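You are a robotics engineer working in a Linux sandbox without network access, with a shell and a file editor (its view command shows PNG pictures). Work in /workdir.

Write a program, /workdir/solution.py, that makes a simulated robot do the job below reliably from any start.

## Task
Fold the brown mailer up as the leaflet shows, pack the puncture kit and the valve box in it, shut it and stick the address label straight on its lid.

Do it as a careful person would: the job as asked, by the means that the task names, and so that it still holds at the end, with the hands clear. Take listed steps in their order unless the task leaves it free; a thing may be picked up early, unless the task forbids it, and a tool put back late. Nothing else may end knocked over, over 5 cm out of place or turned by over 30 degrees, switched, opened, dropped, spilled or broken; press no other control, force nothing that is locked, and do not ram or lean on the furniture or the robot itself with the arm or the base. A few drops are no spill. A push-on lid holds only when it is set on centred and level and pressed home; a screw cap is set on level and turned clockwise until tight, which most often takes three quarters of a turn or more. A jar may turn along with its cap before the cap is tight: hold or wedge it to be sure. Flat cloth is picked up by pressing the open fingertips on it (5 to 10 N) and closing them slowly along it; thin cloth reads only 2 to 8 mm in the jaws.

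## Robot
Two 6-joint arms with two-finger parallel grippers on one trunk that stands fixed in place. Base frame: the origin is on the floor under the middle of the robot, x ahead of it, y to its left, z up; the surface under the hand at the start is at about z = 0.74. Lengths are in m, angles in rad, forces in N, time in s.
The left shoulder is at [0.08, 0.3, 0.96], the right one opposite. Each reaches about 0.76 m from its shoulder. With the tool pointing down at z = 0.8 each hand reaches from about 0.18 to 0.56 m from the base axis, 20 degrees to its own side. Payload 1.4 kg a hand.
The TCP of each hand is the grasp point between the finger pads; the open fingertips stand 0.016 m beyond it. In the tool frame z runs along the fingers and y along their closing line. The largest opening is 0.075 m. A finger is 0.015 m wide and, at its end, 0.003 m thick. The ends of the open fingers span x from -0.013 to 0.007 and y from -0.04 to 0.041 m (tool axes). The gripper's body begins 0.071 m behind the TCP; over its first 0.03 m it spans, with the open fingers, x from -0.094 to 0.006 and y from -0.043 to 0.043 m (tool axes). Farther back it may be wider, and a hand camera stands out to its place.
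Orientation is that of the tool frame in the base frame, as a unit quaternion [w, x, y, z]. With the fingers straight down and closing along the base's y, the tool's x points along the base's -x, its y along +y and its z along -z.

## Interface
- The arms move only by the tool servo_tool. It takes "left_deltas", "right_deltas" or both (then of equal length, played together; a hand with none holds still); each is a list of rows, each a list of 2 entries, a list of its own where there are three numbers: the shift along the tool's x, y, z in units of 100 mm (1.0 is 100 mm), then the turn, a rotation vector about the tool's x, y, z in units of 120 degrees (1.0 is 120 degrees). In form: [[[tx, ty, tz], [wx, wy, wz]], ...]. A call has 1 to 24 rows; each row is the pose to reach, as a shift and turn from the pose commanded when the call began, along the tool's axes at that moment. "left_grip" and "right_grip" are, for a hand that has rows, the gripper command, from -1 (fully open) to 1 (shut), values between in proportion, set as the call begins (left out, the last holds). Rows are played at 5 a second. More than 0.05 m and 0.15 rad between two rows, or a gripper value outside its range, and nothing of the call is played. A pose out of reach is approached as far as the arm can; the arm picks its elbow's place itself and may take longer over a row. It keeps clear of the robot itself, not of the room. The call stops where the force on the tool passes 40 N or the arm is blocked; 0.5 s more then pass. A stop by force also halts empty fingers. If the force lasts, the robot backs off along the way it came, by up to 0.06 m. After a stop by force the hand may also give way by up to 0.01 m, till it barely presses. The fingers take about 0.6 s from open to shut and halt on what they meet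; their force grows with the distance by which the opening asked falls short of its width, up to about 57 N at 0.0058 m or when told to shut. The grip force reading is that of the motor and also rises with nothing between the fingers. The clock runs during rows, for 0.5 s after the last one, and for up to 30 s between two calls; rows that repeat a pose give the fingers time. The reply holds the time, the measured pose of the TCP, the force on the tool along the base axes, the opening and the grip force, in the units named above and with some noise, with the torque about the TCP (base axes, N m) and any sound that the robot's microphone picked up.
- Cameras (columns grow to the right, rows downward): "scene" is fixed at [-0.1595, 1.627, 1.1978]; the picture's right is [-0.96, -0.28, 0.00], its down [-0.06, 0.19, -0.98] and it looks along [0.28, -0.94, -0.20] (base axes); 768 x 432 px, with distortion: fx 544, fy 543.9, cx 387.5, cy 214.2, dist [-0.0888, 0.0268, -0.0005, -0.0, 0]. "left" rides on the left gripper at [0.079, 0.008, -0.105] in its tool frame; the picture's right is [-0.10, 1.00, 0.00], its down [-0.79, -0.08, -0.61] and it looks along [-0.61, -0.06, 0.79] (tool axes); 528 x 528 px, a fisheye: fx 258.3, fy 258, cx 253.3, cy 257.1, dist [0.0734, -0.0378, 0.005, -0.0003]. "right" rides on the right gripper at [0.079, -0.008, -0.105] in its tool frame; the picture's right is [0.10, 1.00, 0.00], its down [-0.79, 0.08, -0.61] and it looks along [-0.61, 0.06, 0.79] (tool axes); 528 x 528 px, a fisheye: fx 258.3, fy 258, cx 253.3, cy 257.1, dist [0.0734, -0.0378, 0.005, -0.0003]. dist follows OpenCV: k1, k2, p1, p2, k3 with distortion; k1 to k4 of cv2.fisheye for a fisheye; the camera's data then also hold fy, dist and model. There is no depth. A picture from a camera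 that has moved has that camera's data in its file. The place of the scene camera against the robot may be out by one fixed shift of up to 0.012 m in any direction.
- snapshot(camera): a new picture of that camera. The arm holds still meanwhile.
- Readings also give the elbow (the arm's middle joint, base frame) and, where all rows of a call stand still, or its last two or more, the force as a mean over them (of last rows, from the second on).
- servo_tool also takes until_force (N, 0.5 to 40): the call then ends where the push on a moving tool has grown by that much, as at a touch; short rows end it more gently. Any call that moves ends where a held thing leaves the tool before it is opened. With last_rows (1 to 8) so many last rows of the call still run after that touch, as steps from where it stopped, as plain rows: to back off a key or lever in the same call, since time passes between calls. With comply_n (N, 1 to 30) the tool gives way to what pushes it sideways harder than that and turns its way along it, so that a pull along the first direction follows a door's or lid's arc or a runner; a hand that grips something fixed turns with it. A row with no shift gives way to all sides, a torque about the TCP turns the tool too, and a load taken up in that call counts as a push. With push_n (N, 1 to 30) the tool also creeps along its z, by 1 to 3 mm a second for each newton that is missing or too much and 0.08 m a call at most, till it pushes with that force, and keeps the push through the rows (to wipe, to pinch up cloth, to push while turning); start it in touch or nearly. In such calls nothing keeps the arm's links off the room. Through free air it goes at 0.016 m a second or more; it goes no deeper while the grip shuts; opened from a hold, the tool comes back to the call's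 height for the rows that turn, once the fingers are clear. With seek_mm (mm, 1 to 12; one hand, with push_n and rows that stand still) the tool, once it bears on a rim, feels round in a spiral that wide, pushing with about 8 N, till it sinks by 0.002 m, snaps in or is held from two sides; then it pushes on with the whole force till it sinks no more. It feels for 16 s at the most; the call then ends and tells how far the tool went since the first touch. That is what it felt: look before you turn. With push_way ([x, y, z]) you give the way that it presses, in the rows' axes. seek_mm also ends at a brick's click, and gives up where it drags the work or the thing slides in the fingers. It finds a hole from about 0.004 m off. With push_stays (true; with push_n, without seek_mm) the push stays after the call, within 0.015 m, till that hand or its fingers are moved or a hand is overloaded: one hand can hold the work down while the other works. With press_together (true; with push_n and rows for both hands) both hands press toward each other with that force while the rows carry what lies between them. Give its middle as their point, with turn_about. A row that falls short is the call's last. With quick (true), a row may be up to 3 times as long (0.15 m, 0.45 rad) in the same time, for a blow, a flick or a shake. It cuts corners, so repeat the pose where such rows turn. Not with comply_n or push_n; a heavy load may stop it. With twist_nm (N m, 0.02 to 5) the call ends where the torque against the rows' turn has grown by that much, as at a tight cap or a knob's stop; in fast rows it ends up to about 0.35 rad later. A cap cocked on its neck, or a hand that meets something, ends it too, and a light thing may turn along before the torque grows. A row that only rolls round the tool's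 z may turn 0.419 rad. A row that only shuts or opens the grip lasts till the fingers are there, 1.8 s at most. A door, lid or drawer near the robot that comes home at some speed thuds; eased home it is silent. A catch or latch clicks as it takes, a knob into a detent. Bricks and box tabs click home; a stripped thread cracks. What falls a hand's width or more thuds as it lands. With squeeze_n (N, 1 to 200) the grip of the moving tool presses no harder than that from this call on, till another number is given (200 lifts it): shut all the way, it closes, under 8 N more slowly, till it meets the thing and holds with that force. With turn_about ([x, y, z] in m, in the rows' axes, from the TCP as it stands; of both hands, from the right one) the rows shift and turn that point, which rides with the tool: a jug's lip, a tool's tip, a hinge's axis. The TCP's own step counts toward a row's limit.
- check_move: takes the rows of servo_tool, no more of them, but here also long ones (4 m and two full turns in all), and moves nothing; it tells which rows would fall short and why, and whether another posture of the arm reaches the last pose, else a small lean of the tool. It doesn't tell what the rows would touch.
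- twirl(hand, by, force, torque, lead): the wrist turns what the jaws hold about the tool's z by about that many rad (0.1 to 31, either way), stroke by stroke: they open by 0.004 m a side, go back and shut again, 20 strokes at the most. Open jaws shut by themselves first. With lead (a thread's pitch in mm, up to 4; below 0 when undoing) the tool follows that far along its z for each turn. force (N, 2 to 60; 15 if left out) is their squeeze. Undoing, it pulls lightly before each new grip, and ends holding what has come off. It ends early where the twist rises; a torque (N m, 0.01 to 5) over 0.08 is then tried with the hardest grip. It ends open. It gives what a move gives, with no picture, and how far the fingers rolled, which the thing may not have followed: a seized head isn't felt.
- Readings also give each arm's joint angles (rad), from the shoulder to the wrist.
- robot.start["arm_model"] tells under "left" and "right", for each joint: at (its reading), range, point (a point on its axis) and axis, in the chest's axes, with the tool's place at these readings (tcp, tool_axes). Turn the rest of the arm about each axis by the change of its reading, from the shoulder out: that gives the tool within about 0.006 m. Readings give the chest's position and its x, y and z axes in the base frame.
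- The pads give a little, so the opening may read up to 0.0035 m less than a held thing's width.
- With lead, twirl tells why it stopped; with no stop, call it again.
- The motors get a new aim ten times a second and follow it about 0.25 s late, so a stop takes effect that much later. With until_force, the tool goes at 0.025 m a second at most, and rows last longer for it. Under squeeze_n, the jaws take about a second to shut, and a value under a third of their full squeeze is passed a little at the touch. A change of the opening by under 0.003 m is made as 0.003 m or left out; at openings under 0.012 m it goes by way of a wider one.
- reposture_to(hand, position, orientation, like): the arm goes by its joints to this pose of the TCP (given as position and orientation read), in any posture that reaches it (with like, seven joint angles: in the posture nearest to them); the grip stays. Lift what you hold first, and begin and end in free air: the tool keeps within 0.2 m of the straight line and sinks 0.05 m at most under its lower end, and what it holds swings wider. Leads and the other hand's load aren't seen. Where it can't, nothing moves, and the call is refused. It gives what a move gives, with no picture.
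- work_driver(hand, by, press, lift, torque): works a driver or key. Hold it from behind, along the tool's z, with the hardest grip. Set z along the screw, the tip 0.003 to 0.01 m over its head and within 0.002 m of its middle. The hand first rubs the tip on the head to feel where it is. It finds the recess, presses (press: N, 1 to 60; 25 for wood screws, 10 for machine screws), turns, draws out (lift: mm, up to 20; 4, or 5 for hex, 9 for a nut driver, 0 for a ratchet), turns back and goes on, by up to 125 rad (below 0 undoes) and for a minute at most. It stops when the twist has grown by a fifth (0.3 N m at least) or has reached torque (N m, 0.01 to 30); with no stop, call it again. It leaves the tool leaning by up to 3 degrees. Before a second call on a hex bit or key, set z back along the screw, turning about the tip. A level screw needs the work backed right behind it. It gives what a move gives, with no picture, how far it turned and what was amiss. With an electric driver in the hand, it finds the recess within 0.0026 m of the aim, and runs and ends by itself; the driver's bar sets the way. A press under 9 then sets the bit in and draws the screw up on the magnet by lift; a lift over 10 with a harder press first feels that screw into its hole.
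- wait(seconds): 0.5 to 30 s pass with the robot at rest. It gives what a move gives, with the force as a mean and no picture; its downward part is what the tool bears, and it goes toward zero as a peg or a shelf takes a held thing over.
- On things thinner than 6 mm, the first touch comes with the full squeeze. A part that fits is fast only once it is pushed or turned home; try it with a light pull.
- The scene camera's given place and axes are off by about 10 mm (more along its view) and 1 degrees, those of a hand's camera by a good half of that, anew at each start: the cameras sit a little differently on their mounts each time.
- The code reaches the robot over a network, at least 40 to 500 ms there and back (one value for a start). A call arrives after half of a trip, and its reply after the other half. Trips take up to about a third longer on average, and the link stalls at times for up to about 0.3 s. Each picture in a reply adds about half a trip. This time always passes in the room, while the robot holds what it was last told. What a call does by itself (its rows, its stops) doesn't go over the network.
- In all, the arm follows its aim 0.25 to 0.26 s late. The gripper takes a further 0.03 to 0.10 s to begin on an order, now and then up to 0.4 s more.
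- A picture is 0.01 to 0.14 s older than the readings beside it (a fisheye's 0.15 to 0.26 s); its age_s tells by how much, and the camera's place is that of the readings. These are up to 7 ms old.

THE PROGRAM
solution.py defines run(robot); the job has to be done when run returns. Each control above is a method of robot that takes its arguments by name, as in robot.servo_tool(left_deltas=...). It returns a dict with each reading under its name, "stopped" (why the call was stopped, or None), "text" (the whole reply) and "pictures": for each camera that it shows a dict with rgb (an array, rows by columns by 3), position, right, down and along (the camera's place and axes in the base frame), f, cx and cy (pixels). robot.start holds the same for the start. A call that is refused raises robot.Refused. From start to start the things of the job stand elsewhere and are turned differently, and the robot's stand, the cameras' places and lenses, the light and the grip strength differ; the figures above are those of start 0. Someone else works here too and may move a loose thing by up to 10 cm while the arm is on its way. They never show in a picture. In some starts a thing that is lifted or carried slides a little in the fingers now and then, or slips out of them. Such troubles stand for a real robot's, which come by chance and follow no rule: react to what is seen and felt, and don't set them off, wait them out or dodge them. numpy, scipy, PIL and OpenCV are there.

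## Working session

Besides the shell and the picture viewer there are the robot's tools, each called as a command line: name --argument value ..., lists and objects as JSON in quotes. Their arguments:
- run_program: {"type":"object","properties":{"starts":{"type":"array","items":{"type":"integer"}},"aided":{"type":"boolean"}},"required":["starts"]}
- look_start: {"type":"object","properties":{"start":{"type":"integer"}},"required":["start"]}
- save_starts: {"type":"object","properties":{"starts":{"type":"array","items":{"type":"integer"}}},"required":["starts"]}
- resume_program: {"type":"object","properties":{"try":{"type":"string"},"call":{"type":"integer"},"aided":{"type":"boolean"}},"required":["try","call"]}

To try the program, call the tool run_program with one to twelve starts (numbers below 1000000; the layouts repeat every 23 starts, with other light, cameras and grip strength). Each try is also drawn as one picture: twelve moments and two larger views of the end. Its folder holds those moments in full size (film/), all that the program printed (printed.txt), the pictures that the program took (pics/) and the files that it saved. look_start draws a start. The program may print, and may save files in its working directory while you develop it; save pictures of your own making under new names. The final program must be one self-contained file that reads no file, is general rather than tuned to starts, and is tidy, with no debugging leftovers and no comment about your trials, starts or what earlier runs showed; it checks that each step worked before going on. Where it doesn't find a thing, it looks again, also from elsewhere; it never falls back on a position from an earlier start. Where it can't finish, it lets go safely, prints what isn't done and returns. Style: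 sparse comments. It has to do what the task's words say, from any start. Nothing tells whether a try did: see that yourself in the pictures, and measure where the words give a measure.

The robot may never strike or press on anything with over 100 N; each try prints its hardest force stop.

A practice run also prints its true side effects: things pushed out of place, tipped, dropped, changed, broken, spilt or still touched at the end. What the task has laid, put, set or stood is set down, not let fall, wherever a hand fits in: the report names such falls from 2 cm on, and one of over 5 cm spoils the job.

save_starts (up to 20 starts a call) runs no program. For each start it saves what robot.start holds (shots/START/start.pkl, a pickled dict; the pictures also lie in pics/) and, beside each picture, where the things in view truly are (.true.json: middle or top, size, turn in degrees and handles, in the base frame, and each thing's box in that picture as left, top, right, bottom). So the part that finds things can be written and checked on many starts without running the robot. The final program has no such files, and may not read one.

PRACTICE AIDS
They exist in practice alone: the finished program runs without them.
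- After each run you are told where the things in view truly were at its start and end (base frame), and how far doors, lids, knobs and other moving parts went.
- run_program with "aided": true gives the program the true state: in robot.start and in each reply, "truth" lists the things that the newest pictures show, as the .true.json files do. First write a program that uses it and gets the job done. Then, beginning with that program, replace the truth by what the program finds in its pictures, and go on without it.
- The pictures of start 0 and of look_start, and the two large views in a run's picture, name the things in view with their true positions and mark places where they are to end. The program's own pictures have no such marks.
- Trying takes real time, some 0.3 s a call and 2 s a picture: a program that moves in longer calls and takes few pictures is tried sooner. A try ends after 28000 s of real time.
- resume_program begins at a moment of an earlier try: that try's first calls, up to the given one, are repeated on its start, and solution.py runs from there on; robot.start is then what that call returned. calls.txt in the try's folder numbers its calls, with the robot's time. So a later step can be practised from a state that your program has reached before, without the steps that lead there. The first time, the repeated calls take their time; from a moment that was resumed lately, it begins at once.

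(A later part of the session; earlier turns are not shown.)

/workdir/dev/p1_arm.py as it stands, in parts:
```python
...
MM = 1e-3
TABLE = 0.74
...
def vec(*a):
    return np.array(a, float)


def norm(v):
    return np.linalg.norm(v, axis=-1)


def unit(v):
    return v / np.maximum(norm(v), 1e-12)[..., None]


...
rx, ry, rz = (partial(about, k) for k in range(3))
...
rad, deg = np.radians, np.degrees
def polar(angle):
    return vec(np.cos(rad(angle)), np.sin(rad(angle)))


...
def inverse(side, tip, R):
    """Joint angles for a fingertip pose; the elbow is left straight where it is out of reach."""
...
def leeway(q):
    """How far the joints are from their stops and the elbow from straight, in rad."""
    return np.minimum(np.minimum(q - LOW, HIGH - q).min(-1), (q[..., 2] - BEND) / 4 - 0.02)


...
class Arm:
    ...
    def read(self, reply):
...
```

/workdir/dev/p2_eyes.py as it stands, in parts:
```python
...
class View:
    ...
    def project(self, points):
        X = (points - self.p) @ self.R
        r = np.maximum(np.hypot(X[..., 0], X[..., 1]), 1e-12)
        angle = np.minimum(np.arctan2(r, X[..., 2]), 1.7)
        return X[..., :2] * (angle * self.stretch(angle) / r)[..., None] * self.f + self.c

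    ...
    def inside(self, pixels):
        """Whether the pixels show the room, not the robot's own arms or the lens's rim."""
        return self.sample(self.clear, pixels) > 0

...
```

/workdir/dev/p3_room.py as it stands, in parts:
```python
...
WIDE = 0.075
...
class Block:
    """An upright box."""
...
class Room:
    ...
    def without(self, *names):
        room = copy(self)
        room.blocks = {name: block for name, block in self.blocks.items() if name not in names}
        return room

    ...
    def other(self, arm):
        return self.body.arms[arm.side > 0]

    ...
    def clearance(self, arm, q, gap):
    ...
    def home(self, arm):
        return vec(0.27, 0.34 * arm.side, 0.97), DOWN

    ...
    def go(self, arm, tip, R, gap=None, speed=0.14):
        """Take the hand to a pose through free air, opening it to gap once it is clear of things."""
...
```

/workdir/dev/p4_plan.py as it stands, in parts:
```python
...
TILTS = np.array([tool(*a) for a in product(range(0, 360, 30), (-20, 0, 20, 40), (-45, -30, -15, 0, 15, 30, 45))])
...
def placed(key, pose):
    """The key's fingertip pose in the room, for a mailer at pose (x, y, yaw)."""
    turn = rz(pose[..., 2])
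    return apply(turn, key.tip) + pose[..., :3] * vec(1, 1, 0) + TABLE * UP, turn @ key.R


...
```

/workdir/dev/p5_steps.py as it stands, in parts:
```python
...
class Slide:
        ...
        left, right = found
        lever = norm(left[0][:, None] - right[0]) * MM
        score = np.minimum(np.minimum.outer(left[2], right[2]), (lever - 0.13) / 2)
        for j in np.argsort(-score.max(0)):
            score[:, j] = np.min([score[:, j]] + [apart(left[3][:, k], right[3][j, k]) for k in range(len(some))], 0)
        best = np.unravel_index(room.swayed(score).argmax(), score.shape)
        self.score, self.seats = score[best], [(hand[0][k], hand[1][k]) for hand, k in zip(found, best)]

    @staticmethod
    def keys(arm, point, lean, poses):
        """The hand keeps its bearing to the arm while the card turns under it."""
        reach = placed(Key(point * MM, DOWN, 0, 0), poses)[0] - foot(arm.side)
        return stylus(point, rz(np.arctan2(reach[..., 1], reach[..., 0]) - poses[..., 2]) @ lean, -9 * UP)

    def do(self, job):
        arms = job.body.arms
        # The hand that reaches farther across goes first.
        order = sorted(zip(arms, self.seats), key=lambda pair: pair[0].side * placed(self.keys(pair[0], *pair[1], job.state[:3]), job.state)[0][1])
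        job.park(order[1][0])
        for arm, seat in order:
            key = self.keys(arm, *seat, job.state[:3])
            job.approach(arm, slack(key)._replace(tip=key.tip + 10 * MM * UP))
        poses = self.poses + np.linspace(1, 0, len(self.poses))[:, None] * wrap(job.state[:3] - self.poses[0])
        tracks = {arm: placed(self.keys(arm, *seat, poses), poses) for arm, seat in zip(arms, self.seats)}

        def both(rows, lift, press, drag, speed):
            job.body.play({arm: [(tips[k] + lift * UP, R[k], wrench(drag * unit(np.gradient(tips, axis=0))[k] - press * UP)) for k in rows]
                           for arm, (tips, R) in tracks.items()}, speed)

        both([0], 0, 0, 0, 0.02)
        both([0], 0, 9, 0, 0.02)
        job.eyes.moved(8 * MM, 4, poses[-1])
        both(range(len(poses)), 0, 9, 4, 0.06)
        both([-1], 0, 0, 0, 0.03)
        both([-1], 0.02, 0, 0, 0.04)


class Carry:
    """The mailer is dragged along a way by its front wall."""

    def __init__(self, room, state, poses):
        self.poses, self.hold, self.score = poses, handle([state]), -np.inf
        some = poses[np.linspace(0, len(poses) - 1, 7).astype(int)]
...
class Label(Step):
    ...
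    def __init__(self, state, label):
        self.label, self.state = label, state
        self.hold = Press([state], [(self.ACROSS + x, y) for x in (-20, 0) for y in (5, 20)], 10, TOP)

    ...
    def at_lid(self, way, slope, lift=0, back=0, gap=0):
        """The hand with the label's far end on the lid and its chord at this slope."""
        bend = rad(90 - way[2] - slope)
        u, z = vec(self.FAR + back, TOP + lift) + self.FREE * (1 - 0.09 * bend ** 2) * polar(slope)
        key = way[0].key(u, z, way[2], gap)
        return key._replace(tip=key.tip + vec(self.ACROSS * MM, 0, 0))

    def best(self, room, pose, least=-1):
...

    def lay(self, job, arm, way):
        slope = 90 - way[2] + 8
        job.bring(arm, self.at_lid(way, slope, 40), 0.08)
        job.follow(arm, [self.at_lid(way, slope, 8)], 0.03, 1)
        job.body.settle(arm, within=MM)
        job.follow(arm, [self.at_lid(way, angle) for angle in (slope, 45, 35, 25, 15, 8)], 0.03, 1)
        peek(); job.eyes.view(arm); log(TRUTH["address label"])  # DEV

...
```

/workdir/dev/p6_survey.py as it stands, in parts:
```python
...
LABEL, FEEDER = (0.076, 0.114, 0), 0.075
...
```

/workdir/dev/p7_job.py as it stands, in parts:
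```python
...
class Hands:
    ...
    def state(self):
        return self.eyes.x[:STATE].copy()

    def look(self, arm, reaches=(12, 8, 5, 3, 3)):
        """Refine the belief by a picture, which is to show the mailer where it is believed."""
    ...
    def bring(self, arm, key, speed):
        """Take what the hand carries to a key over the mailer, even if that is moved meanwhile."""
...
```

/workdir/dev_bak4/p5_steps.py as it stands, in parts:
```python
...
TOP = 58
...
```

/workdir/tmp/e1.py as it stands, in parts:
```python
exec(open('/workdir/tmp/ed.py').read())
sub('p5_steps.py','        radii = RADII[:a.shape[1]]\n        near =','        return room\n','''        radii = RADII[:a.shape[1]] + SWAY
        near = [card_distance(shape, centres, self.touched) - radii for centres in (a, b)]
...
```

```bash
cd /workdir/dev; python3 - <<'EOF'
s=open('p5_steps.py').read()
def rep(a,b):
    global s
    assert s.count(a)==1,a
    s=s.replace(a,b)
rep("        self.label, self.state = label, state\n","        self.label, self.state, self.slip = label, state, np.zeros(3)\n")
rep('''        bend = rad(90 - way[2] - slope)
        u, z = vec(self.FAR + back, TOP + lift) + self.FREE * (1 - 0.09 * bend ** 2) * polar(slope)
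        key = way[0].key(u, z, way[2], gap)
        return key._replace(tip=key.tip + vec(self.ACROSS * MM, 0, 0))
''','''        bend, (aside, out, twist) = rad(90 - way[2] - slope), self.slip
        u, z = vec(self.FAR + back, TOP + lift) + (self.FREE + out) * (1 - 0.09 * bend ** 2) * polar(slope)
        key, pads = way[0].key(u, z, way[2], gap), rx(rad(way[2] - 90))
        return key._replace(tip=key.tip + vec(self.ACROSS - aside, 0, 0) * MM, R=pads @ rz(-rad(twist)) @ pads.T @ key.R)
''')
rep('''    def lay(self, job, arm, way):
        slope = 90 - way[2] + 8
        job.bring(arm, self.at_lid(way, slope, 40), 0.08)
''','''    @staticmethod
    def facing(room, arm, outline, normal):
        """The hand's pose from which its camera sees the whole outline most squarely, if there is one."""
        view, middle = copy(room.eyes.lens[arm]), outline.mean(0)
        sights = [far * unit(vec(x, y, 1)) for far in (0.2, 0.27) for x, y in ((0, 0), (-0.35, 0), (-0.7, 0), (-0.2, 0.5), (-0.2, -0.5))]
        R, eyes = np.vstack([TILTS] * len(sights)), np.vstack([middle - TILTS @ sight for sight in sights])
        tips, square = eyes - R @ arm.mount[0], unit(eyes - middle) @ normal
        q = inverse(arm.side, tips, R)
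        for k in sorted(np.flatnonzero((leeway(q) > 0.1) & (square > 0.5)), key=lambda k: norm(eyes[k] - middle) - square[k]):
            view.p, view.R = eyes[k], R[k] @ arm.mount[1]
            if view.inside(view.project(outline)).all() and room.clearance(arm, q[k], WIDE) > 0.035:
                return tips[k], R[k]

    def gauge(self, job, arm, way, slope):
        """How the label has slid in the fingers, as the other hand sees it: aside and out (mm), and its twist (degrees)."""
        watcher, room, slip = job.room.other(arm), job.room.without(), np.zeros(3)
        tip, axes = placed(self.at_lid(way, slope, 40), job.state)[0], rz(job.state[2]) @ rx(-rad(slope))
        outline = tip + Block(0, self.FREE * MM / 2, 0, (LABEL[0], self.FREE * MM, 0), 0).outline() @ axes.T
        room.blocks["label"] = Block(*outline.mean(0)[:2], job.state[2], (0.1, 0.08, tip[2] - TABLE))
        pose = self.facing(room, watcher, outline, axes[:, 2])
        if pose is not None:
            with suppress(Snag):
                room.go(watcher, *pose, WIDE)
                view = job.look(watcher)
                pickle.dump((view.p, view.R, tip, axes, arm.aim, job.state, way[1:], way[0].flip, way[0].pitch), open("gauge.pkl", "wb"))  # DEV
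            room.go(watcher, *room.home(watcher))
        return slip

    def lay(self, job, arm, way):
        slope = 90 - way[2] + 8
        job.bring(arm, self.at_lid(way, slope, 40), 0.08)
        self.slip = self.gauge(job, arm, way, slope)
        job.bring(arm, self.at_lid(way, slope, 40), 0.04)
''')
open('p5_steps.py','w').write(s)
EOF
sed -n 131,135p p3_room.py; sed -n 239,262p p3_room.py; grep -n "def settle" -A14 p1_arm.py; grep -n "class .*Snag\|class .*Exception" p1_arm.py; grep -n "def tip\|def pose\|self.tip\b" p1_arm.py | head; cat x_common.py | tail -32
```

```text
    def without(self, *names):
        room = copy(self)
        room.blocks = {name: block for name, block in self.blocks.items() if name not in names}
        return room

    def go(self, arm, tip, R, gap=None, speed=0.14):
        """Take the hand to a pose through free air, opening it to gap once it is clear of things."""
        def roomy(q):
            return np.minimum(self.clearance(arm, q, arm.gap), self.clearance(arm, q, gap)) > 0.014

        if gap is not None and abs(gap - arm.gap) > 4 * MM and not roomy(inverse(arm.side, *arm.aim)):
            way = self.route(arm, self.home(arm), arm.gap)
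            self.body.play({arm: list(zip(*forward(arm.side, way[:roomy(way).argmax() + 1])))}, speed)
        way = self.route(arm, (tip, R), arm.gap if gap is None else gap)
        self.body.play({arm: list(zip(*forward(arm.side, way)))}, speed, None if gap is None else {arm: 1 - 2 * gap / WIDE})
360:    def settle(self, *arms, within=2.5 * MM, tries=2):
361-        """In free air: nudge each joint on through its friction till the fingertip is at its aim."""
362-        for _ in range(tries):
363-            commands = {}
364-            for arm in arms:
365-                if norm(arm.tip - arm.aim[0]) < within:
366-                    continue
367-                miss = arm.miss()
368-                moving = np.abs(miss) > 0.0012
369-                onward = moving & (np.sign(miss) == np.sign(arm.lead))
370-                arm.bias = np.clip(arm.bias + np.where(onward, 0.8, 0.4 * moving) * miss, -0.012, 0.012)
371-                arm.lead = np.where(moving, np.sign(miss), arm.lead)
372-                commands[arm] = arm.commands([arm.aim], [arm.push]) * 2
373-            if not commands:
374-                break
26:class Snag(Exception):
30:class Moved(Snag):
34:class Missing(Snag):
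38:class GiveUp(Exception):
220:    def pose(self):
224:    def tip(self):
262:        return (self.aim[0] - self.tip) @ way / give
    pickle.dump(dict(sync=true, seen=job.state, before=before, truth=dict(TRUTH)), open("s_%04d.pkl" % CALLS[0], "wb"))
def record(eyes, view, picture):
    if not CALLS[0]: return
    d = {k: v for k, v in vars(view).items() if k not in ("rgb", "arm", "clear", "backdrop")}
    pickle.dump(dict(view=d, side=view.arm.side, mount=view.arm.mount, png=cv2.imencode(".png", np.asarray(picture["rgb"]))[1], clear=np.packbits(view.clear),
                     x=eyes.x, P=eyes.P, truth=dict(TRUTH), fresh=list(FRESH), why=sys._getframe(2).f_code.co_name), open("v_%04d.pkl" % CALLS[0], "wb"))
def peek(camera="scene"):
    B.hear(B.robot.snapshot(camera=camera))
def mark(name):
    J.body.robot = None
    for v in E.lens.values(): v.rgb = None
    import sys, types
    m = sys.modules.setdefault(Job.__module__, types.ModuleType(Job.__module__))
    for k, v in list(globals().items()):
        if isinstance(v, type) and not hasattr(m, k): setattr(m, k, v)
    pickle.dump((CALLS[0], J, dict(TRUTH), dict(LASTT)), open(name + ".pkl", "wb"))
    J.body.robot = SPY
    log("MARK", name, CALLS[0])
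def run(robot):
    global B, E, J, SPY
    SPY = Spy(robot)
    if RESUME:
        import base64, io
        class U(pickle.Unpickler):
            def find_class(s, m, n): return globals()[n] if n in globals() and not m.startswith("numpy") else super().find_class(m, n)
        CALLS[0], J, t, l = U(io.BytesIO(base64.b64decode(RESUME))).load()
        TRUTH.update(t); LASTT.update(l); J.body.robot = SPY
    else:
        J = Job(SPY)
    B, E = J.body, J.eyes
    try: main()
    finally: pickle.dump(REC, open('rec.pkl', 'wb'))
```

```bash
cd /workdir && md5sum solution.py tmp/final_093.py && wc -l solution.py && ls dev && diff -r dev dev_bak19 | head -150
```

```text
62c886bf86c92f271c86c9c545d8e973  solution.py
62c886bf86c92f271c86c9c545d8e973  tmp/final_093.py
2864 solution.py
build.sh
cl.sh
dry.py
e15.py
e16.py
e17.py
e18.py
e19.py
e20.py
e21.py
e22.py
ev.sh
final.sh
final_main.py
fitarm.py
fitcol.py
geo.py
lay.py
lg.sh
meas.py
off.py
old
p0_dev.py
p1_arm.py
p2_eyes.py
p3_room.py
p4_plan.py
p5_steps.py
p6_survey.py
p7_job.py
pics.py
show.py
vis0.py
vt.py
vw.py
x_common.py
diff -r dev/p5_steps.py dev_bak19/p5_steps.py
834c834
<         self.label, self.state, self.slip = label, state, np.zeros(3)
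---
>         self.label, self.state = label, state
844,847c844,847
<         bend, (aside, out, twist) = rad(90 - way[2] - slope), self.slip
<         u, z = vec(self.FAR + back, TOP + lift) + (self.FREE + out) * (1 - 0.09 * bend ** 2) * polar(slope)
<         key, pads = way[0].key(u, z, way[2], gap), rx(rad(way[2] - 90))
<         return key._replace(tip=key.tip + vec(self.ACROSS - aside, 0, 0) * MM, R=pads @ rz(-rad(twist)) @ pads.T @ key.R)
---
>         bend = rad(90 - way[2] - slope)
>         u, z = vec(self.FAR + back, TOP + lift) + self.FREE * (1 - 0.09 * bend ** 2) * polar(slope)
>         key = way[0].key(u, z, way[2], gap)
>         return key._replace(tip=key.tip + vec(self.ACROSS * MM, 0, 0))
885,912d884
<     @staticmethod
<     def facing(room, arm, outline, normal):
<         """The hand's pose from which its camera sees the whole outline most squarely, if there is one."""
<         view, middle = copy(room.eyes.lens[arm]), outline.mean(0)
<         sights = [far * unit(vec(x, y, 1)) for far in (0.2, 0.27) for x, y in ((0, 0), (-0.35, 0), (-0.7, 0), (-0.2, 0.5), (-0.2, -0.5))]
<         R, eyes = np.vstack([TILTS] * len(sights)), np.vstack([middle - TILTS @ sight for sight in sights])
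<         tips, square = eyes - R @ arm.mount[0], unit(eyes - middle) @ normal
<         q = inverse(arm.side, tips, R)
<         for k in sorted(np.flatnonzero((leeway(q) > 0.1) & (square > 0.5)), key=lambda k: norm(eyes[k] - middle) - square[k]):
<             view.p, view.R = eyes[k], R[k] @ arm.mount[1]
<             if view.inside(view.project(outline)).all() and room.clearance(arm, q[k], WIDE) > 0.035:
<                 return tips[k], R[k]
< 
<     def gauge(self, job, arm, way, slope):
<         """How the label has slid in the fingers, as the other hand sees it: aside and out (mm), and its twist (degrees)."""
<         watcher, room, slip = job.room.other(arm), job.room.without(), np.zeros(3)
<         tip, axes = placed(self.at_lid(way, slope, 40), job.state)[0], rz(job.state[2]) @ rx(-rad(slope))
<         outline = tip + Block(0, self.FREE * MM / 2, 0, (LABEL[0], self.FREE * MM, 0), 0).outline() @ axes.T
<         room.blocks["label"] = Block(*outline.mean(0)[:2], job.state[2], (0.1, 0.08, tip[2] - TABLE))
<         pose = self.facing(room, watcher, outline, axes[:, 2])
<         if pose is not None:
<             with suppress(Snag):
<                 room.go(watcher, *pose, WIDE)
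<                 view = job.look(watcher)
<                 pickle.dump((view.p, view.R, tip, axes, arm.aim, job.state, way[1:], way[0].flip, way[0].pitch), open("gauge.pkl", "wb"))  # DEV
<             room.go(watcher, *room.home(watcher))
<         return slip
< 
916,917d887
<         self.slip = self.gauge(job, arm, way, slope)
<         job.bring(arm, self.at_lid(way, slope, 40), 0.04)
```

```bash
cd /workdir && grep -n "^class Label" -A 330 dev/p5_steps.py
```

```text
829:class Label(Step):
830-    """The label's free end is lifted on one finger and pinched; it is peeled off and laid down from its far end."""
831-    name, ACROSS, FAR, FREE = "label", 18, -58.5, 96
832-
833-    def __init__(self, state, label):
834-        self.label, self.state, self.slip = label, state, np.zeros(3)
835-        self.hold = Press([state], [(self.ACROSS + x, y) for x in (-20, 0) for y in (5, 20)], 10, TOP)
836-
837-    def at_feeder(self, way, u, z, gap=0):
838-        key, turn = way[0].key(u, z, way[1], gap), rz(self.label.yaw - self.state[2])
839-        origin = rz(-self.state[2]) @ (self.label.centre - vec(*self.state[:2], TABLE)) - 0.075 * UP
840-        return key._replace(tip=origin + turn @ key.tip, R=turn @ key.R)
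841-
842-    def at_lid(self, way, slope, lift=0, back=0, gap=0):
843-        """The hand with the label's far end on the lid and its chord at this slope."""
844-        bend, (aside, out, twist) = rad(90 - way[2] - slope), self.slip
845-        u, z = vec(self.FAR + back, TOP + lift) + (self.FREE + out) * (1 - 0.09 * bend ** 2) * polar(slope)
846-        key, pads = way[0].key(u, z, way[2], gap), rx(rad(way[2] - 90))
847-        return key._replace(tip=key.tip + vec(self.ACROSS - aside, 0, 0) * MM, R=pads @ rz(-rad(twist)) @ pads.T @ key.R)
848-
849-    def best(self, room, pose, least=-1):
850-        self.state = np.r_[pose[:3], self.state[3:]]
851-        ways = list(product(sides(-90, (0,), (-30, -20, -10, 0, 10, 20, 30)), (22, 30), (35, 45)))
852-        keys = stacked([stacked([self.at_feeder(way, 55, 63, 36), self.at_feeder(way, 0, 190), self.at_lid(way, 55), self.at_lid(way, 8)]) for way in ways])
853-        self.offer(ways, keys, [self.state] * 4, ENOUGH + 1e-4 * np.array([lean + laying - 75 - abs(side.pitch) for side, lean, laying in ways]))
854-        return super().best(room.without("feeder"), pose, least)
855-
856-    @staticmethod
857-    def match(label, view, height_sd):
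858-        """Fit the label to the view by its part on the feeder: what lies behind the free end may be as bright as it is."""
859-        return label.trace(view, view.glow, 0.2, height_sd=height_sd, from_y=MM - label.half[1])
860-
861-    def sight(self, job, arm):
862-        view = job.eyes.view(arm)
863-        share = self.match(self.label, view, 4 * MM)
864-        self.label.trace(view, view.glow, 0.06, (3, 3), 4 * MM)
865-        log("  label", share, self.label.centre * 1e3, deg(self.label.yaw))  # DEV
866-        if share < 0.5:
867-            raise Missing("label")
868-        self.state = job.state
869-
870-    def peel(self, job, arm, way):
871-        self.state = job.state
872-        job.room.go(arm, *placed(self.at_feeder(way, 68, 110, 36), self.state), 36 * MM)
873-        self.sight(job, arm)
874-        job.follow(arm, [self.at_feeder(way, 66, 85, 36)], 0.03)
875-        job.body.settle(arm)
876-        self.sight(job, arm)
877-        job.follow(arm, [self.at_feeder(way, 63, 66, 36), self.at_feeder(way, 55, 63, 36)], 0.02)
878-        job.body.settle(arm, within=MM)
879-        job.follow(arm, [self.at_feeder(way, 50, 70, 36), self.at_feeder(way, 44, 84, 36)], 0.02)
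880-        job.squeeze(arm, 24)
881-        job.follow(arm, [self.at_feeder(way, u, z) for u, z in ((28, 105), (15, 135), (0, 165), (0, 190))], 0.04, 1)
882-        arm.cargo = vec(*product((-0.038, 0, 0.038), [0], (0.02, 0.06, 0.1))) @ ry(rad(way[0].pitch))
883-        peek(); job.eyes.view(arm); log(TRUTH["address label"])  # DEV
884-
885-    @staticmethod
886-    def facing(room, arm, outline, normal):
887-        """The hand's pose from which its camera sees the whole outline most squarely, if there is one."""
888-        view, middle = copy(room.eyes.lens[arm]), outline.mean(0)
889-        sights = [far * unit(vec(x, y, 1)) for far in (0.2, 0.27) for x, y in ((0, 0), (-0.35, 0), (-0.7, 0), (-0.2, 0.5), (-0.2, -0.5))]
890-        R, eyes = np.vstack([TILTS] * len(sights)), np.vstack([middle - TILTS @ sight for sight in sights])
891-        tips, square = eyes - R @ arm.mount[0], unit(eyes - middle) @ normal
892-        q = inverse(arm.side, tips, R)
893-        for k in sorted(np.flatnonzero((leeway(q) > 0.1) & (square > 0.5)), key=lambda k: norm(eyes[k] - middle) - square[k]):
894-            view.p, view.R = eyes[k], R[k] @ arm.mount[1]
895-            if view.inside(view.project(outline)).all() and room.clearance(arm, q[k], WIDE) > 0.035:
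896-                return tips[k], R[k]
897-
898-    def gauge(self, job, arm, way, slope):
899-        """How the label has slid in the fingers, as the other hand sees it: aside and out (mm), and its twist (degrees)."""
900-        watcher, room, slip = job.room.other(arm), job.room.without(), np.zeros(3)
901-        tip, axes = placed(self.at_lid(way, slope, 40), job.state)[0], rz(job.state[2]) @ rx(-rad(slope))
902-        outline = tip + Block(0, self.FREE * MM / 2, 0, (LABEL[0], self.FREE * MM, 0), 0).outline() @ axes.T
903-        room.blocks["label"] = Block(*outline.mean(0)[:2], job.state[2], (0.1, 0.08, tip[2] - TABLE))
904-        pose = self.facing(room, watcher, outline, axes[:, 2])
905-        if pose is not None:
906-            with suppress(Snag):
907-                room.go(watcher, *pose, WIDE)
908-                view = job.look(watcher)
909-                pickle.dump((view.p, view.R, tip, axes, arm.aim, job.state, way[1:], way[0].flip, way[0].pitch), open("gauge.pkl", "wb"))  # DEV
910-            room.go(watcher, *room.home(watcher))
911-        return slip
912-
913-    def lay(self, job, arm, way):
914-        slope = 90 - way[2] + 8
915-        job.bring(arm, self.at_lid(way, slope, 40), 0.08)
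916-        self.slip = self.gauge(job, arm, way, slope)
917-        job.bring(arm, self.at_lid(way, slope, 40), 0.04)
918-        job.follow(arm, [self.at_lid(way, slope, 8)], 0.03, 1)
919-        job.body.settle(arm, within=MM)
920-        job.follow(arm, [self.at_lid(way, angle) for angle in (slope, 45, 35, 25, 15, 8)], 0.03, 1)
921-        peek(); job.eyes.view(arm); log(TRUTH["address label"])  # DEV
922-
923-    def perform(self, job, arm, way, seat):
924-        holder = job.room.other(arm)
925-        job.park(holder)
926-        self.peel(job, arm, way)
927-        self.lay(job, arm, way)
928-        self.hold.take(job, holder, seat)
929-        job.unclasp(arm, 16)
930-        job.follow(arm, [self.at_lid(way, 8, 0, back, 16) for back in (0, 50)], 0.02)
931-        job.park(arm)
932-        self.hold.release(job, holder, seat)
```

```bash
cd /workdir && sed -n 932,980p dev/p5_steps.py; cat dev/build.sh dev/final.sh dev/e19.py dev/x_common.py
```

```text
        self.hold.release(job, holder, seat)
#!/bin/bash
# build.sh main.py [run start mark]
cd /workdir/dev
cat p1_arm.py p0_dev.py p[2-9]_*.py x_common.py $1 > ../solution.py
if [ -n "$2" ]; then f=$(ls ../runs/$(printf %03d $2)_start$3/$4.pkl); echo "RESUME = '$(base64 -w0 $f)'" >> ../solution.py; echo $f; grep -h "MARK $4 " $(dirname $f)/log.txt; fi
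echo "STOP = ${STOP:-99}" >> ../solution.py
python3 -c "import ast;ast.parse(open('../solution.py').read())"
#!/bin/bash
cd /workdir/dev
cat p[1-9]_*.py final_main.py | grep -v '# DEV$' > ../solution.py
python3 - <<'PY'
import ast,builtins,collections
src=open('/workdir/solution.py').read(); t=ast.parse(src)
loads=collections.Counter(); defs=set(); attrs_set=set()
for n in ast.walk(t):
    if isinstance(n,ast.Name):
        if isinstance(n.ctx,ast.Load): loads[n.id]+=1
        else: defs.add(n.id)
    elif isinstance(n,ast.Attribute):
        if isinstance(n.ctx,ast.Load): loads[n.attr]+=1
        else: attrs_set.add(n.attr)
    elif isinstance(n,(ast.FunctionDef,ast.ClassDef)): defs.add(n.name)
    elif isinstance(n,ast.alias): defs.add((n.asname or n.name))
    elif isinstance(n,ast.arg): defs.add(n.arg)
    elif isinstance(n,ast.ExceptHandler) and n.name: defs.add(n.name)
print('unused',sorted(d for d in defs|attrs_set if not loads[d] and not d.startswith('_')))
print('undefined',sorted({n.id for n in ast.walk(t) if isinstance(n,ast.Name) and isinstance(n.ctx,ast.Load)}-defs-set(dir(builtins))))
for f in ast.walk(t):
    if isinstance(f,ast.FunctionDef):
        st={n.id for n in ast.walk(f) if isinstance(n,ast.Name) and isinstance(n.ctx,ast.Store)}
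        ld={n.id for n in ast.walk(f) if isinstance(n,ast.Name) and isinstance(n.ctx,ast.Load)}
        if st-ld-{'_'}: print('  unused local',f.name,st-ld-{'_'})
print(len(src.splitlines()),'lines, longest',max(map(len,src.splitlines())))
PY
def main():
    try:
        if not RESUME: J.persist(J.survey); J.persist(J.calibrate); mark("cal"); J.n = 0
        if not hasattr(J, "not_set_down"): J.not_set_down = set()
        for _ in range(STOP):
            J.n = getattr(J, "n", 0) + 1
            if J.n > 70 or not J.advance(): break
            mark("m%d" % J.n)
        J.persist(J.let_go); print("done", J.n, J.undone(), J.stuck)
    except Exception as e:
        import traceback; log(traceback.format_exc()); print("FAILED", repr(e))


RESUME = None


RESUME = None
def tilt(R): return "b", np.round(-R[:, 2], 2).tolist(), "cam", np.round(R[:, 0], 2).tolist()
def describe(plan):
    def d(w):
        if w is None: return ""
        if isinstance(w, Key): return f"{np.round(w.tip.reshape(-1, 3)[0] * 1e3)} {hpl(w.R.reshape(-1, 3, 3)[0])}"
        if isinstance(w, Grip): return str(w[1:])
        if isinstance(w, tuple) and len(w) == 2 and isinstance(w[0], Key): return " ".join("%d/%d/%d" % hpl(R) for R in w[0].R[::2])
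        if isinstance(w, np.ndarray): return str(hpl(w))
        if hasattr(w, "__dict__"): return str([v for k, v in vars(w).items() if np.isscalar(v)])
        return str([d(v) if hasattr(v, "__dict__") else v for v in w])
    return d(plan.way) + " seat " + d(plan.seat)
def hpl(R):
    h, l, p = Rotation.from_matrix(R @ DOWN.T).as_euler("ZXY", degrees=True); return round(h), round(-p), round(l)
def errors(job):
    x = job.eyes.x; t = true_pose() if "brown mailer" in TRUTH else x[:3]
    bad = {k: (round(job.eyes.angle(k)), round(TRUTH[k]["now"])) for k in NAMES[1:] if k in FRESH and abs(job.eyes.angle(k) - TRUTH[k]["now"]) > 2.5}
    return "off", (x[:2] - t[:2]) * 1e3, "%.1f" % deg(wrap(x[2] - t[2])), bad
def report(job, share, views=()):
    log("  fit %.2f" % share, [int(v.expected.sum()) for v in views], *errors(job))
def sync(job, before, share):
    if TRUTH: peek()
    log("  SEEN %.2f" % share, job.state[:3] * (1e3, 1e3, deg(1)), {k: round(job.eyes.angle(k)) for k, i in list(INDEX.items())[1:] if abs(job.eyes.angle(k) - deg(before[2 + i])) > 2}, *errors(job), "clicks", job.body.clicks)
    true = bent(job.state, **{k: TRUTH[k]["now"] for k in NAMES[1:] if k in TRUTH})
    pickle.dump(dict(sync=true, seen=job.state, before=before, truth=dict(TRUTH)), open("s_%04d.pkl" % CALLS[0], "wb"))
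def record(eyes, view, picture):
    if not CALLS[0]: return
    d = {k: v for k, v in vars(view).items() if k not in ("rgb", "arm", "clear", "backdrop")}
    pickle.dump(dict(view=d, side=view.arm.side, mount=view.arm.mount, png=cv2.imencode(".png", np.asarray(picture["rgb"]))[1], clear=np.packbits(view.clear),
                     x=eyes.x, P=eyes.P, truth=dict(TRUTH), fresh=list(FRESH), why=sys._getframe(2).f_code.co_name), open("v_%04d.pkl" % CALLS[0], "wb"))
def peek(camera="scene"):
    B.hear(B.robot.snapshot(camera=camera))
def mark(name):
    J.body.robot = None
    for v in E.lens.values(): v.rgb = None
    import sys, types
    m = sys.modules.setdefault(Job.__module__, types.ModuleType(Job.__module__))
    for k, v in list(globals().items()):
        if isinstance(v, type) and not hasattr(m, k): setattr(m, k, v)
    pickle.dump((CALLS[0], J, dict(TRUTH), dict(LASTT)), open(name + ".pkl", "wb"))
    J.body.robot = SPY
    log("MARK", name, CALLS[0])
def run(robot):
    global B, E, J, SPY
    SPY = Spy(robot)
    if RESUME:
        import base64, io
        class U(pickle.Unpickler):
            def find_class(s, m, n): return globals()[n] if n in globals() and not m.startswith("numpy") else super().find_class(m, n)
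        CALLS[0], J, t, l = U(io.BytesIO(base64.b64decode(RESUME))).load()
        TRUTH.update(t); LASTT.update(l); J.body.robot = SPY
    else:
        J = Job(SPY)
    B, E = J.body, J.eyes
    try: main()
    finally: pickle.dump(REC, open('rec.pkl', 'wb'))
```

```bash
cd /workdir && sed -n 1,135p dev/p3_room.py
```

```text
# ---------------------------------------------------------------- keeping clear

# Balls (x, y, z, radius) in mm from the fingertip, in the tool's axes.
FINGER_BALLS = vec((0, 2, -4, 4), (0, 3, -15, 6), (-10, 3, -22, 6), (-2, 6, -32, 8), (-20, 5, -36, 7), (-4, 10, -50, 10),
                   (-22, 9, -52, 9), (-40, 6, -50, 8), (-6, 13, -72, 13), (-30, 13, -72, 13), (-55, 10, -70, 11),
                   (-72, 8, -72, 9), (-87, 6, -76, 7))
BODY_BALLS = vec(*[(x, y, -102, 16) for x in (-79, -56, -32, -9) for y in (-28, 0, 28)],
                 (0, 0, -141, 11), (30, 0, -139, 13), (60, 0, -137, 14), (91, 0, -135, 22),
                 (-44, 0, -135, 29), (-44, 0, -160, 29), (-44, 0, -185, 29))
RADII = np.r_[FINGER_BALLS[:, 3], FINGER_BALLS[:, 3], BODY_BALLS[:, 3], 31, 31, 30, 40, [38] * 5, 50, 30, 20] * MM
FINGERS = 2 * len(FINGER_BALLS)
LINK = np.arange(len(RADII)) >= FINGERS + len(BODY_BALLS) - 4
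# The robot keeps its own links farther apart than it does its hands.
KEEP_OFF = np.r_[0.009 * LINK[:-3], 0.02, 0.025, 0.03]
WIDE = 0.075


def hand_balls(tip, R, gap):
    finger = FINGER_BALLS[:, :3] * MM
    local = np.vstack([finger, finger * vec(1, -1, 1), BODY_BALLS[:, :3] * MM])
    local = local + np.multiply.outer(gap, np.outer(np.repeat([0.5, -0.5, 0], [len(finger)] * 2 + [len(BODY_BALLS)]), (0, 1, 0)))
    return tip[..., None, :] + local @ np.swapaxes(R, -1, -2)


def balls(side, q, gap):
    """Centres of the balls that cover a hand and its forearm."""
    points, axes, R = chain(side, q)
    shoulder, elbow, knuckle, wrist = (points[..., k, None, :] for k in (1, 2, 3, 4))
    motor = wrist + side * axes[..., 4, None, :] * vec([0.04], [0.068]) + 0.1 * (knuckle - wrist)
    bow = np.cross(axes[..., 2, None, :], elbow - knuckle) * vec(0, 0.03, 0.06, 0.06, 0.06, 0.04, 0)[:, None]
    return np.concatenate([hand_balls(points[..., 5, :] + R @ HAND, R, gap), motor, (wrist + knuckle) / 2,
                           knuckle + (elbow - knuckle) * np.linspace(0, 1, 7)[:, None] + bow,
                           elbow + (shoulder - elbow) * vec([0.25], [0.5])], -2)


class Block:
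    """An upright box."""

    def __init__(self, x, y, yaw, size, floor=TABLE):
        self.centre, self.yaw, self.half = vec(x, y, floor + size[2] / 2), yaw, vec(*size) / 2

    def distance(self, points):
        return norm(np.maximum(np.abs((points - self.centre) @ rz(self.yaw)) - self.half, 0))

    @property
    def pose(self):
        return np.r_[self.centre[:2], self.yaw]

    def silhouette(self, eye):
        """Points on the outline as seen from eye, in the block's axes, and the way that each edge runs."""
        facing = (eye - self.centre) @ rz(self.yaw) * vec([1], [-1]) > self.half
        points, ways = [], []
        for k, a, b in product(range(3), (0, 1), (0, 1)):
            i, j = (k + 1) % 3, (k + 2) % 3
            if facing[a, i] != facing[b, j]:
                for t in np.linspace(-0.85, 0.85, int(self.half[k] / (2 * MM))):
                    points.append(np.roll((t, 1 - 2 * a, 1 - 2 * b), k) * self.half)
                    ways.append(np.eye(3)[k])
        return np.array(points), np.array(ways)

    def trace(self, view, image, least, reaches=(26, 16, 10, 6, 4, 3), height_sd=1.5 * MM, from_y=-1):
        """Move the block so that its outline, from from_y on, lies where the image falls off. Gives the share of it that matches."""
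        start = np.r_[self.centre, self.yaw]
        x, info = start.copy(), np.diag(vec(0.03, 0.03, height_sd, 0.5) ** -2)
        for reach in reaches:
            local, ways = self.silhouette(view.p)

            def pixels(x, ahead=0):
                return view.project(x[:3] + (local + ahead * ways) @ rz(-x[3]))

            normal = unit((pixels(x, MM) - pixels(x)) @ rz(1.571)[:2, :2])
            normal *= np.sign(((pixels(x) - view.project(x[:3])) * normal).sum(1))[:, None]
            steps = np.arange(-reach - 2, reach + 2.1, 0.5)
            line = view.sample(image, pixels(x)[:, None] + normal[:, None] * steps[None, :, None])
            score = (line[:, 1:-5] - line[:, 5:-1]) / 2 + (line[:, :-6] - line[:, 6:]) / 2
            offset, height = peak(score * np.exp(-0.5 * (steps[3:-3] / (1.5 * reach)) ** 2), steps[3:-3])
            target = pixels(x) + normal * offset[:, None]
            seen = view.inside(pixels(x)) & (local[:, 1] > from_y)
            for _ in range(3):
                error = ((pixels(x) - target) * normal).sum(1)
                J = np.transpose([((pixels(x + d) - target) * normal).sum(1) - error for d in np.eye(4) * 1e-5]) / 1e-5
                weight = seen * (height > least) / (1 + (4 * error / reach) ** 2) / (reach / 2) ** 2
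                x -= np.linalg.solve(info + J.T @ (J * weight[:, None]), info @ (x - start) + J.T @ (weight * error))
            self.centre, self.yaw = x[:3].copy(), x[3]
        return np.sum(seen & (height > least) & (np.abs(error) < 1 + 1.2 * MM * norm(J[:, :3]))) / max(seen.sum(), 0.7 * len(seen))

    def outline(self, inset=0):
        corners = vec((1, 1, 0), (-1, 1, 0), (-1, -1, 0), (1, -1, 0)) * (self.half - inset)
        edges = [np.linspace(a, b, int(norm(b - a) / 0.015) + 2) for a, b in zip(corners, np.roll(corners, 1, 0))]
        return self.centre + np.vstack(edges) @ rz(-self.yaw)

    def frame(self):
        return np.vstack([self.outline() + level * self.half * UP for level in (-1, 0, 1)])


SHELF = Block(0, 0, 0, (0.3, 0.84, 0.063), 0.83)
SHELF_MARGIN = 0.024


def card_distance(shape, points, without=()):
    best = np.full(points.shape[:-1], np.inf)
    for k, name in enumerate(NAMES):
        if name not in without:
            local = (points - shape.t[k]) @ shape.R[k]
            best = np.minimum(best, np.hypot(np.maximum(beyond_outline(k, local[..., :2]), 0), local[..., 2]))
    return best - CARD / 2 * MM


def apart(a, b):
    """Least room between two arms' balls; b may hold several poses."""
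    pad = RADII + KEEP_OFF
    b = b.reshape(-1, 3)
    squares = (a * a).sum(-1)[..., None] + (b * b).sum(-1) - 2 * a @ b.T
    return (np.sqrt(np.maximum(squares, 0)) - pad[:, None] - np.resize(pad, len(b))).min((-1, -2))


class Room:
    """What the arms must stay clear of, and ways round it."""
    # By what share chance may sway the choice among plans, so that one that has failed isn't made again.
    whim, chance = 0, np.random.default_rng(0)
    # A pose of the mailer at which the next step keeps failing.
    shunned = None

    def __init__(self, body, eyes):
        self.body, self.eyes = body, eyes
        self.blocks = {}
        self.table = Block(0.5, 0, 0, (0.7, 1, 0))

    def without(self, *names):
        room = copy(self)
        room.blocks = {name: block for name, block in self.blocks.items() if name not in names}
        return room
```

```bash
cd /workdir && sed -n 1,175p dev/p2_eyes.py
```

```text
# ---------------------------------------------------------------- cameras

class View:
    """A hand camera's picture, with its fisheye model and pose."""

    def __init__(self, picture, white=np.ones(3)):
        self.p = np.array(picture["position"], float)
        self.R = Rotation.from_matrix(np.array([picture[k] for k in ("right", "down", "along")]).T).as_matrix()
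        self.f, self.c = vec(picture["f"], picture["fy"]), vec(picture["cx"], picture["cy"])
        self.k, self.white = np.array(picture["dist"], float), white
        self.rgb = cv2.GaussianBlur(np.asarray(picture["rgb"], np.float32), (0, 0), 0.7) / np.float32(white)
        self.clear = np.uint8(norm((np.indices(self.rgb.shape[:2])[::-1].transpose(1, 2, 0) - self.c) / self.f) < 1.13)
        self.backdrop = np.ones_like(self.clear)

    @cached_property
    def light(self):
        return self.rgb.mean(2)

    @cached_property
    def brown(self):
        return self.rgb[..., 0] - self.rgb[..., 2]

    @cached_property
    def headroom(self):
        """How much redder than blue card would show there; glare leaves little."""
        return np.clip(np.log((255 / self.white[0] + 8) / (self.rgb[..., 2] + 8)), 0.1, 0.45)

    @cached_property
    def card(self):
        """About 1 on card and 0 on the table."""
        return np.clip(np.log((self.rgb[..., 0] + 8) / (self.rgb[..., 2] + 8)) / self.headroom, 0, 1)

    @cached_property
    def red(self):
        """Above 0 on red, below 0 on green, about 0 on card and table; card that glares mustn't pass for green."""
        red = self.rgb @ np.float32([1, -2, 1]) / (self.light + 15)
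        return np.where(self.rgb[..., 0] * self.white[0] > 240, np.maximum(red, 0), red)

    @cached_property
    def glow(self):
        return np.log(self.light + 30)

    @cached_property
    def votes(self):
        """At half size: how much each pixel speaks for or against the mailer's covering it."""
        vote = np.clip(4 * self.card - 2, -1, self.backdrop) * np.clip(8 * self.headroom - 0.8, 0, 1)
        return np.float32(vote * self.clear * (np.abs(self.red) < 0.4))[::2, ::2].copy()

    def table_colour(self):
        pixels = self.project(vec(*product(np.arange(0.3, 0.65, 0.01), np.arange(-0.45, 0.45, 0.01), [TABLE])))
        colours = self.rgb[tuple(np.int32(pixels[self.inside(pixels)]).T[::-1])]
        colours = colours[(colours.min(1) > 60) & (colours.max(1) < 240)]
        tint = colours[:, 0] / colours[:, 2]
        grey = np.median(colours[np.abs(tint - np.percentile(tint, 20, method="lower")) < 0.06], 0)
        return grey / grey.mean()

    def stretch(self, angle):
        s = angle * angle
        return 1 + s * (self.k[0] + s * (self.k[1] + s * (self.k[2] + s * self.k[3])))

    def project(self, points):
        X = (points - self.p) @ self.R
        r = np.maximum(np.hypot(X[..., 0], X[..., 1]), 1e-12)
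        angle = np.minimum(np.arctan2(r, X[..., 2]), 1.7)
        return X[..., :2] * (angle * self.stretch(angle) / r)[..., None] * self.f + self.c

    def rays(self, pixels):
        m = (pixels - self.c) / self.f
        d = np.maximum(norm(m), 1e-9)
        angle = d
        for _ in range(6):
            angle = d / self.stretch(angle)
        return np.concatenate([m * (np.sin(angle) / d)[..., None], np.cos(angle)[..., None]], -1) @ self.R.T

    def on_level(self, pixels, z):
        d = self.rays(pixels)
        return self.p + d * ((z - self.p[2]) / np.minimum(d[..., 2], -1e-3))[..., None]

    def inside(self, pixels):
        """Whether the pixels show the room, not the robot's own arms or the lens's rim."""
        return self.sample(self.clear, pixels) > 0

    def slope(self, points, normal):
        """By how many pixels the points move along the normals for each metre that they move."""
        return np.stack([((self.project(points + d) - self.project(points)) * normal).sum(1) for d in np.eye(3) * 1e-5], 1) / 1e-5

    def paint(self, mask, points):
        """Clear the mask where a convex thing with these points shows."""
        points = points[unit(points - self.p) @ self.R[:, 2] > 0.1]
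        if len(points) > 2:
            cv2.fillConvexPoly(mask, cv2.convexHull(np.int32(self.project(points).round())), 0)

    def blot(self, centres, radii):
        """Mark what these balls hide."""
        for centre, radius in zip(centres, radii):
            ray = unit(centre - self.p)
            across = unit(np.cross(ray, self.R[:, 0] + 0.01))
            self.paint(self.clear, centre + radius * polar(np.arange(0, 360, 22.5)).T @ [across, np.cross(ray, across)])

    def sample(self, image, pixels):
        return map_coordinates(image, [pixels[..., 1], pixels[..., 0]], order=1)


# ---------------------------------------------------------------- the mailer's shape

CARD, TOP = 3.0, 58.0


def blank_panels():
    """name: (parent, point on the crease, its axis, outline), in mm on the flat blank."""
    def both(half):
        return half + [(-x, y) for x, y in half[::-1]]

    panels = {
        "base": (None, None, None, both([(83.2, -61.5), (83.2, 61.5)])),
        "front": ("base", (0, -61.5), (-1, 0), both([(12, -116.5), (80, -116.5), (80, -61.5)])),
        "back": ("base", (0, 61.5), (1, 0), both([(80, 61.5), (80, 116.5)])),
        "lid": ("back", (0, 116.5), (1, 0), both([(72.5, 116.5), (72.5, 236.2)])),
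        "tuck": ("lid", (0, 236.2), (1, 0), both([(68, 236.2), (68, 266), (62.3, 278.4), (50, 283.8)])),
    }
    ear = [(80, 64), (136.7, 64), (136.7, 100.5), (111, 112.8), (80, 114.8)]
    sides = {
        "front_ear": ("front", 80, [(x, -y) for x, y in ear[::-1]]),
        "back_ear": ("back", 80, ear),
        "outer": ("base", 83.2, [(83.2, -61.5), (138.3, -61.5), (138.3, 61.5), (83.2, 61.5)]),
        "top": ("outer", 138.3, [(138.3, -59.5), (145.1, -59.2), (145.1, 59.2), (138.3, 59.5)]),
        "inner": ("top", 145.1, [(145.1, -59.2), (198.6, -56.5), (198.6, 56.5), (145.1, 59.2)]),
        "wing": ("lid", 72, [(72, 120), (82, 124), (94, 132.3), (106.8, 149), (117.8, 170), (118, 213), (72, 229.3)]),
    }
    for s, end in ((1, "_r"), (-1, "_l")):
        for name, (parent, x, outline) in sides.items():
            panels[name + end] = (parent + end * (parent in sides), (s * x, 0), (0, -s),
                                  [(s * x, y) for x, y in outline[::s]])
    return panels


PANELS = blank_panels()
NAMES = list(PANELS)
# The state is x, y, yaw, the crease angles, and how far the whole is rocked about the back crease.
INDEX = {name: k for k, name in enumerate(NAMES + ["rock"])}
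STATE = 2 + len(INDEX)
PARENT = [INDEX.get(PANELS[name][0]) for name in NAMES]
OUTLINES = [np.array(PANELS[name][3]) * MM for name in NAMES]
MOVES_WITH = np.eye(len(NAMES), dtype=bool)
for _k, _parent in enumerate(PARENT[1:], 1):
    MOVES_WITH[_k] |= MOVES_WITH[_parent]


def beyond_outline(k, points):
    along = unit(np.roll(OUTLINES[k], -1, 0) - OUTLINES[k])
    normal = np.c_[along[:, 1], -along[:, 0]]
    return (points @ normal.T - (OUTLINES[k] * normal).sum(1)).max(-1)


def edge_samples():
    """Points along each panel's outline, the outward way at each, and whether the card is cut there."""
    samples = []
    for k, outline in enumerate(OUTLINES):
        joined = [j for j, parent in enumerate(PARENT) if parent == k or j == PARENT[k]]
        for a, b in zip(outline, np.roll(outline, -1, 0)):
            notch = NAMES[k] == "front" and abs(a[0] + b[0]) < MM and abs(a[0]) < 20 * MM
            count = 0 if notch else int(norm(b - a) / (5 * MM))
            for point in a + (np.arange(count)[:, None] + 0.5) / max(count, 1) * (b - a):
                cut = min(beyond_outline(j, point) for j in joined) > MM
                samples.append((k, [*point, 0], unit(vec(b[1] - a[1], a[0] - b[0], 0)), cut))
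    return map(np.array, zip(*samples))


EDGE_PANEL, EDGE_POINT, EDGE_OUT, EDGE_CUT = edge_samples()
CONTOURS = [np.vstack([np.linspace((*a, 0), (*b, 0), int(norm(b - a) / 0.02) + 1, endpoint=False)
                       for a, b in zip(outline, np.roll(outline, -1, 0))]) for outline in OUTLINES]
# Visible edge points; along is a millimetre of the edge in the picture, and plain tells that the table lies behind.
Edges = namedtuple("Edges", "panel points pixels normal along plain")
```

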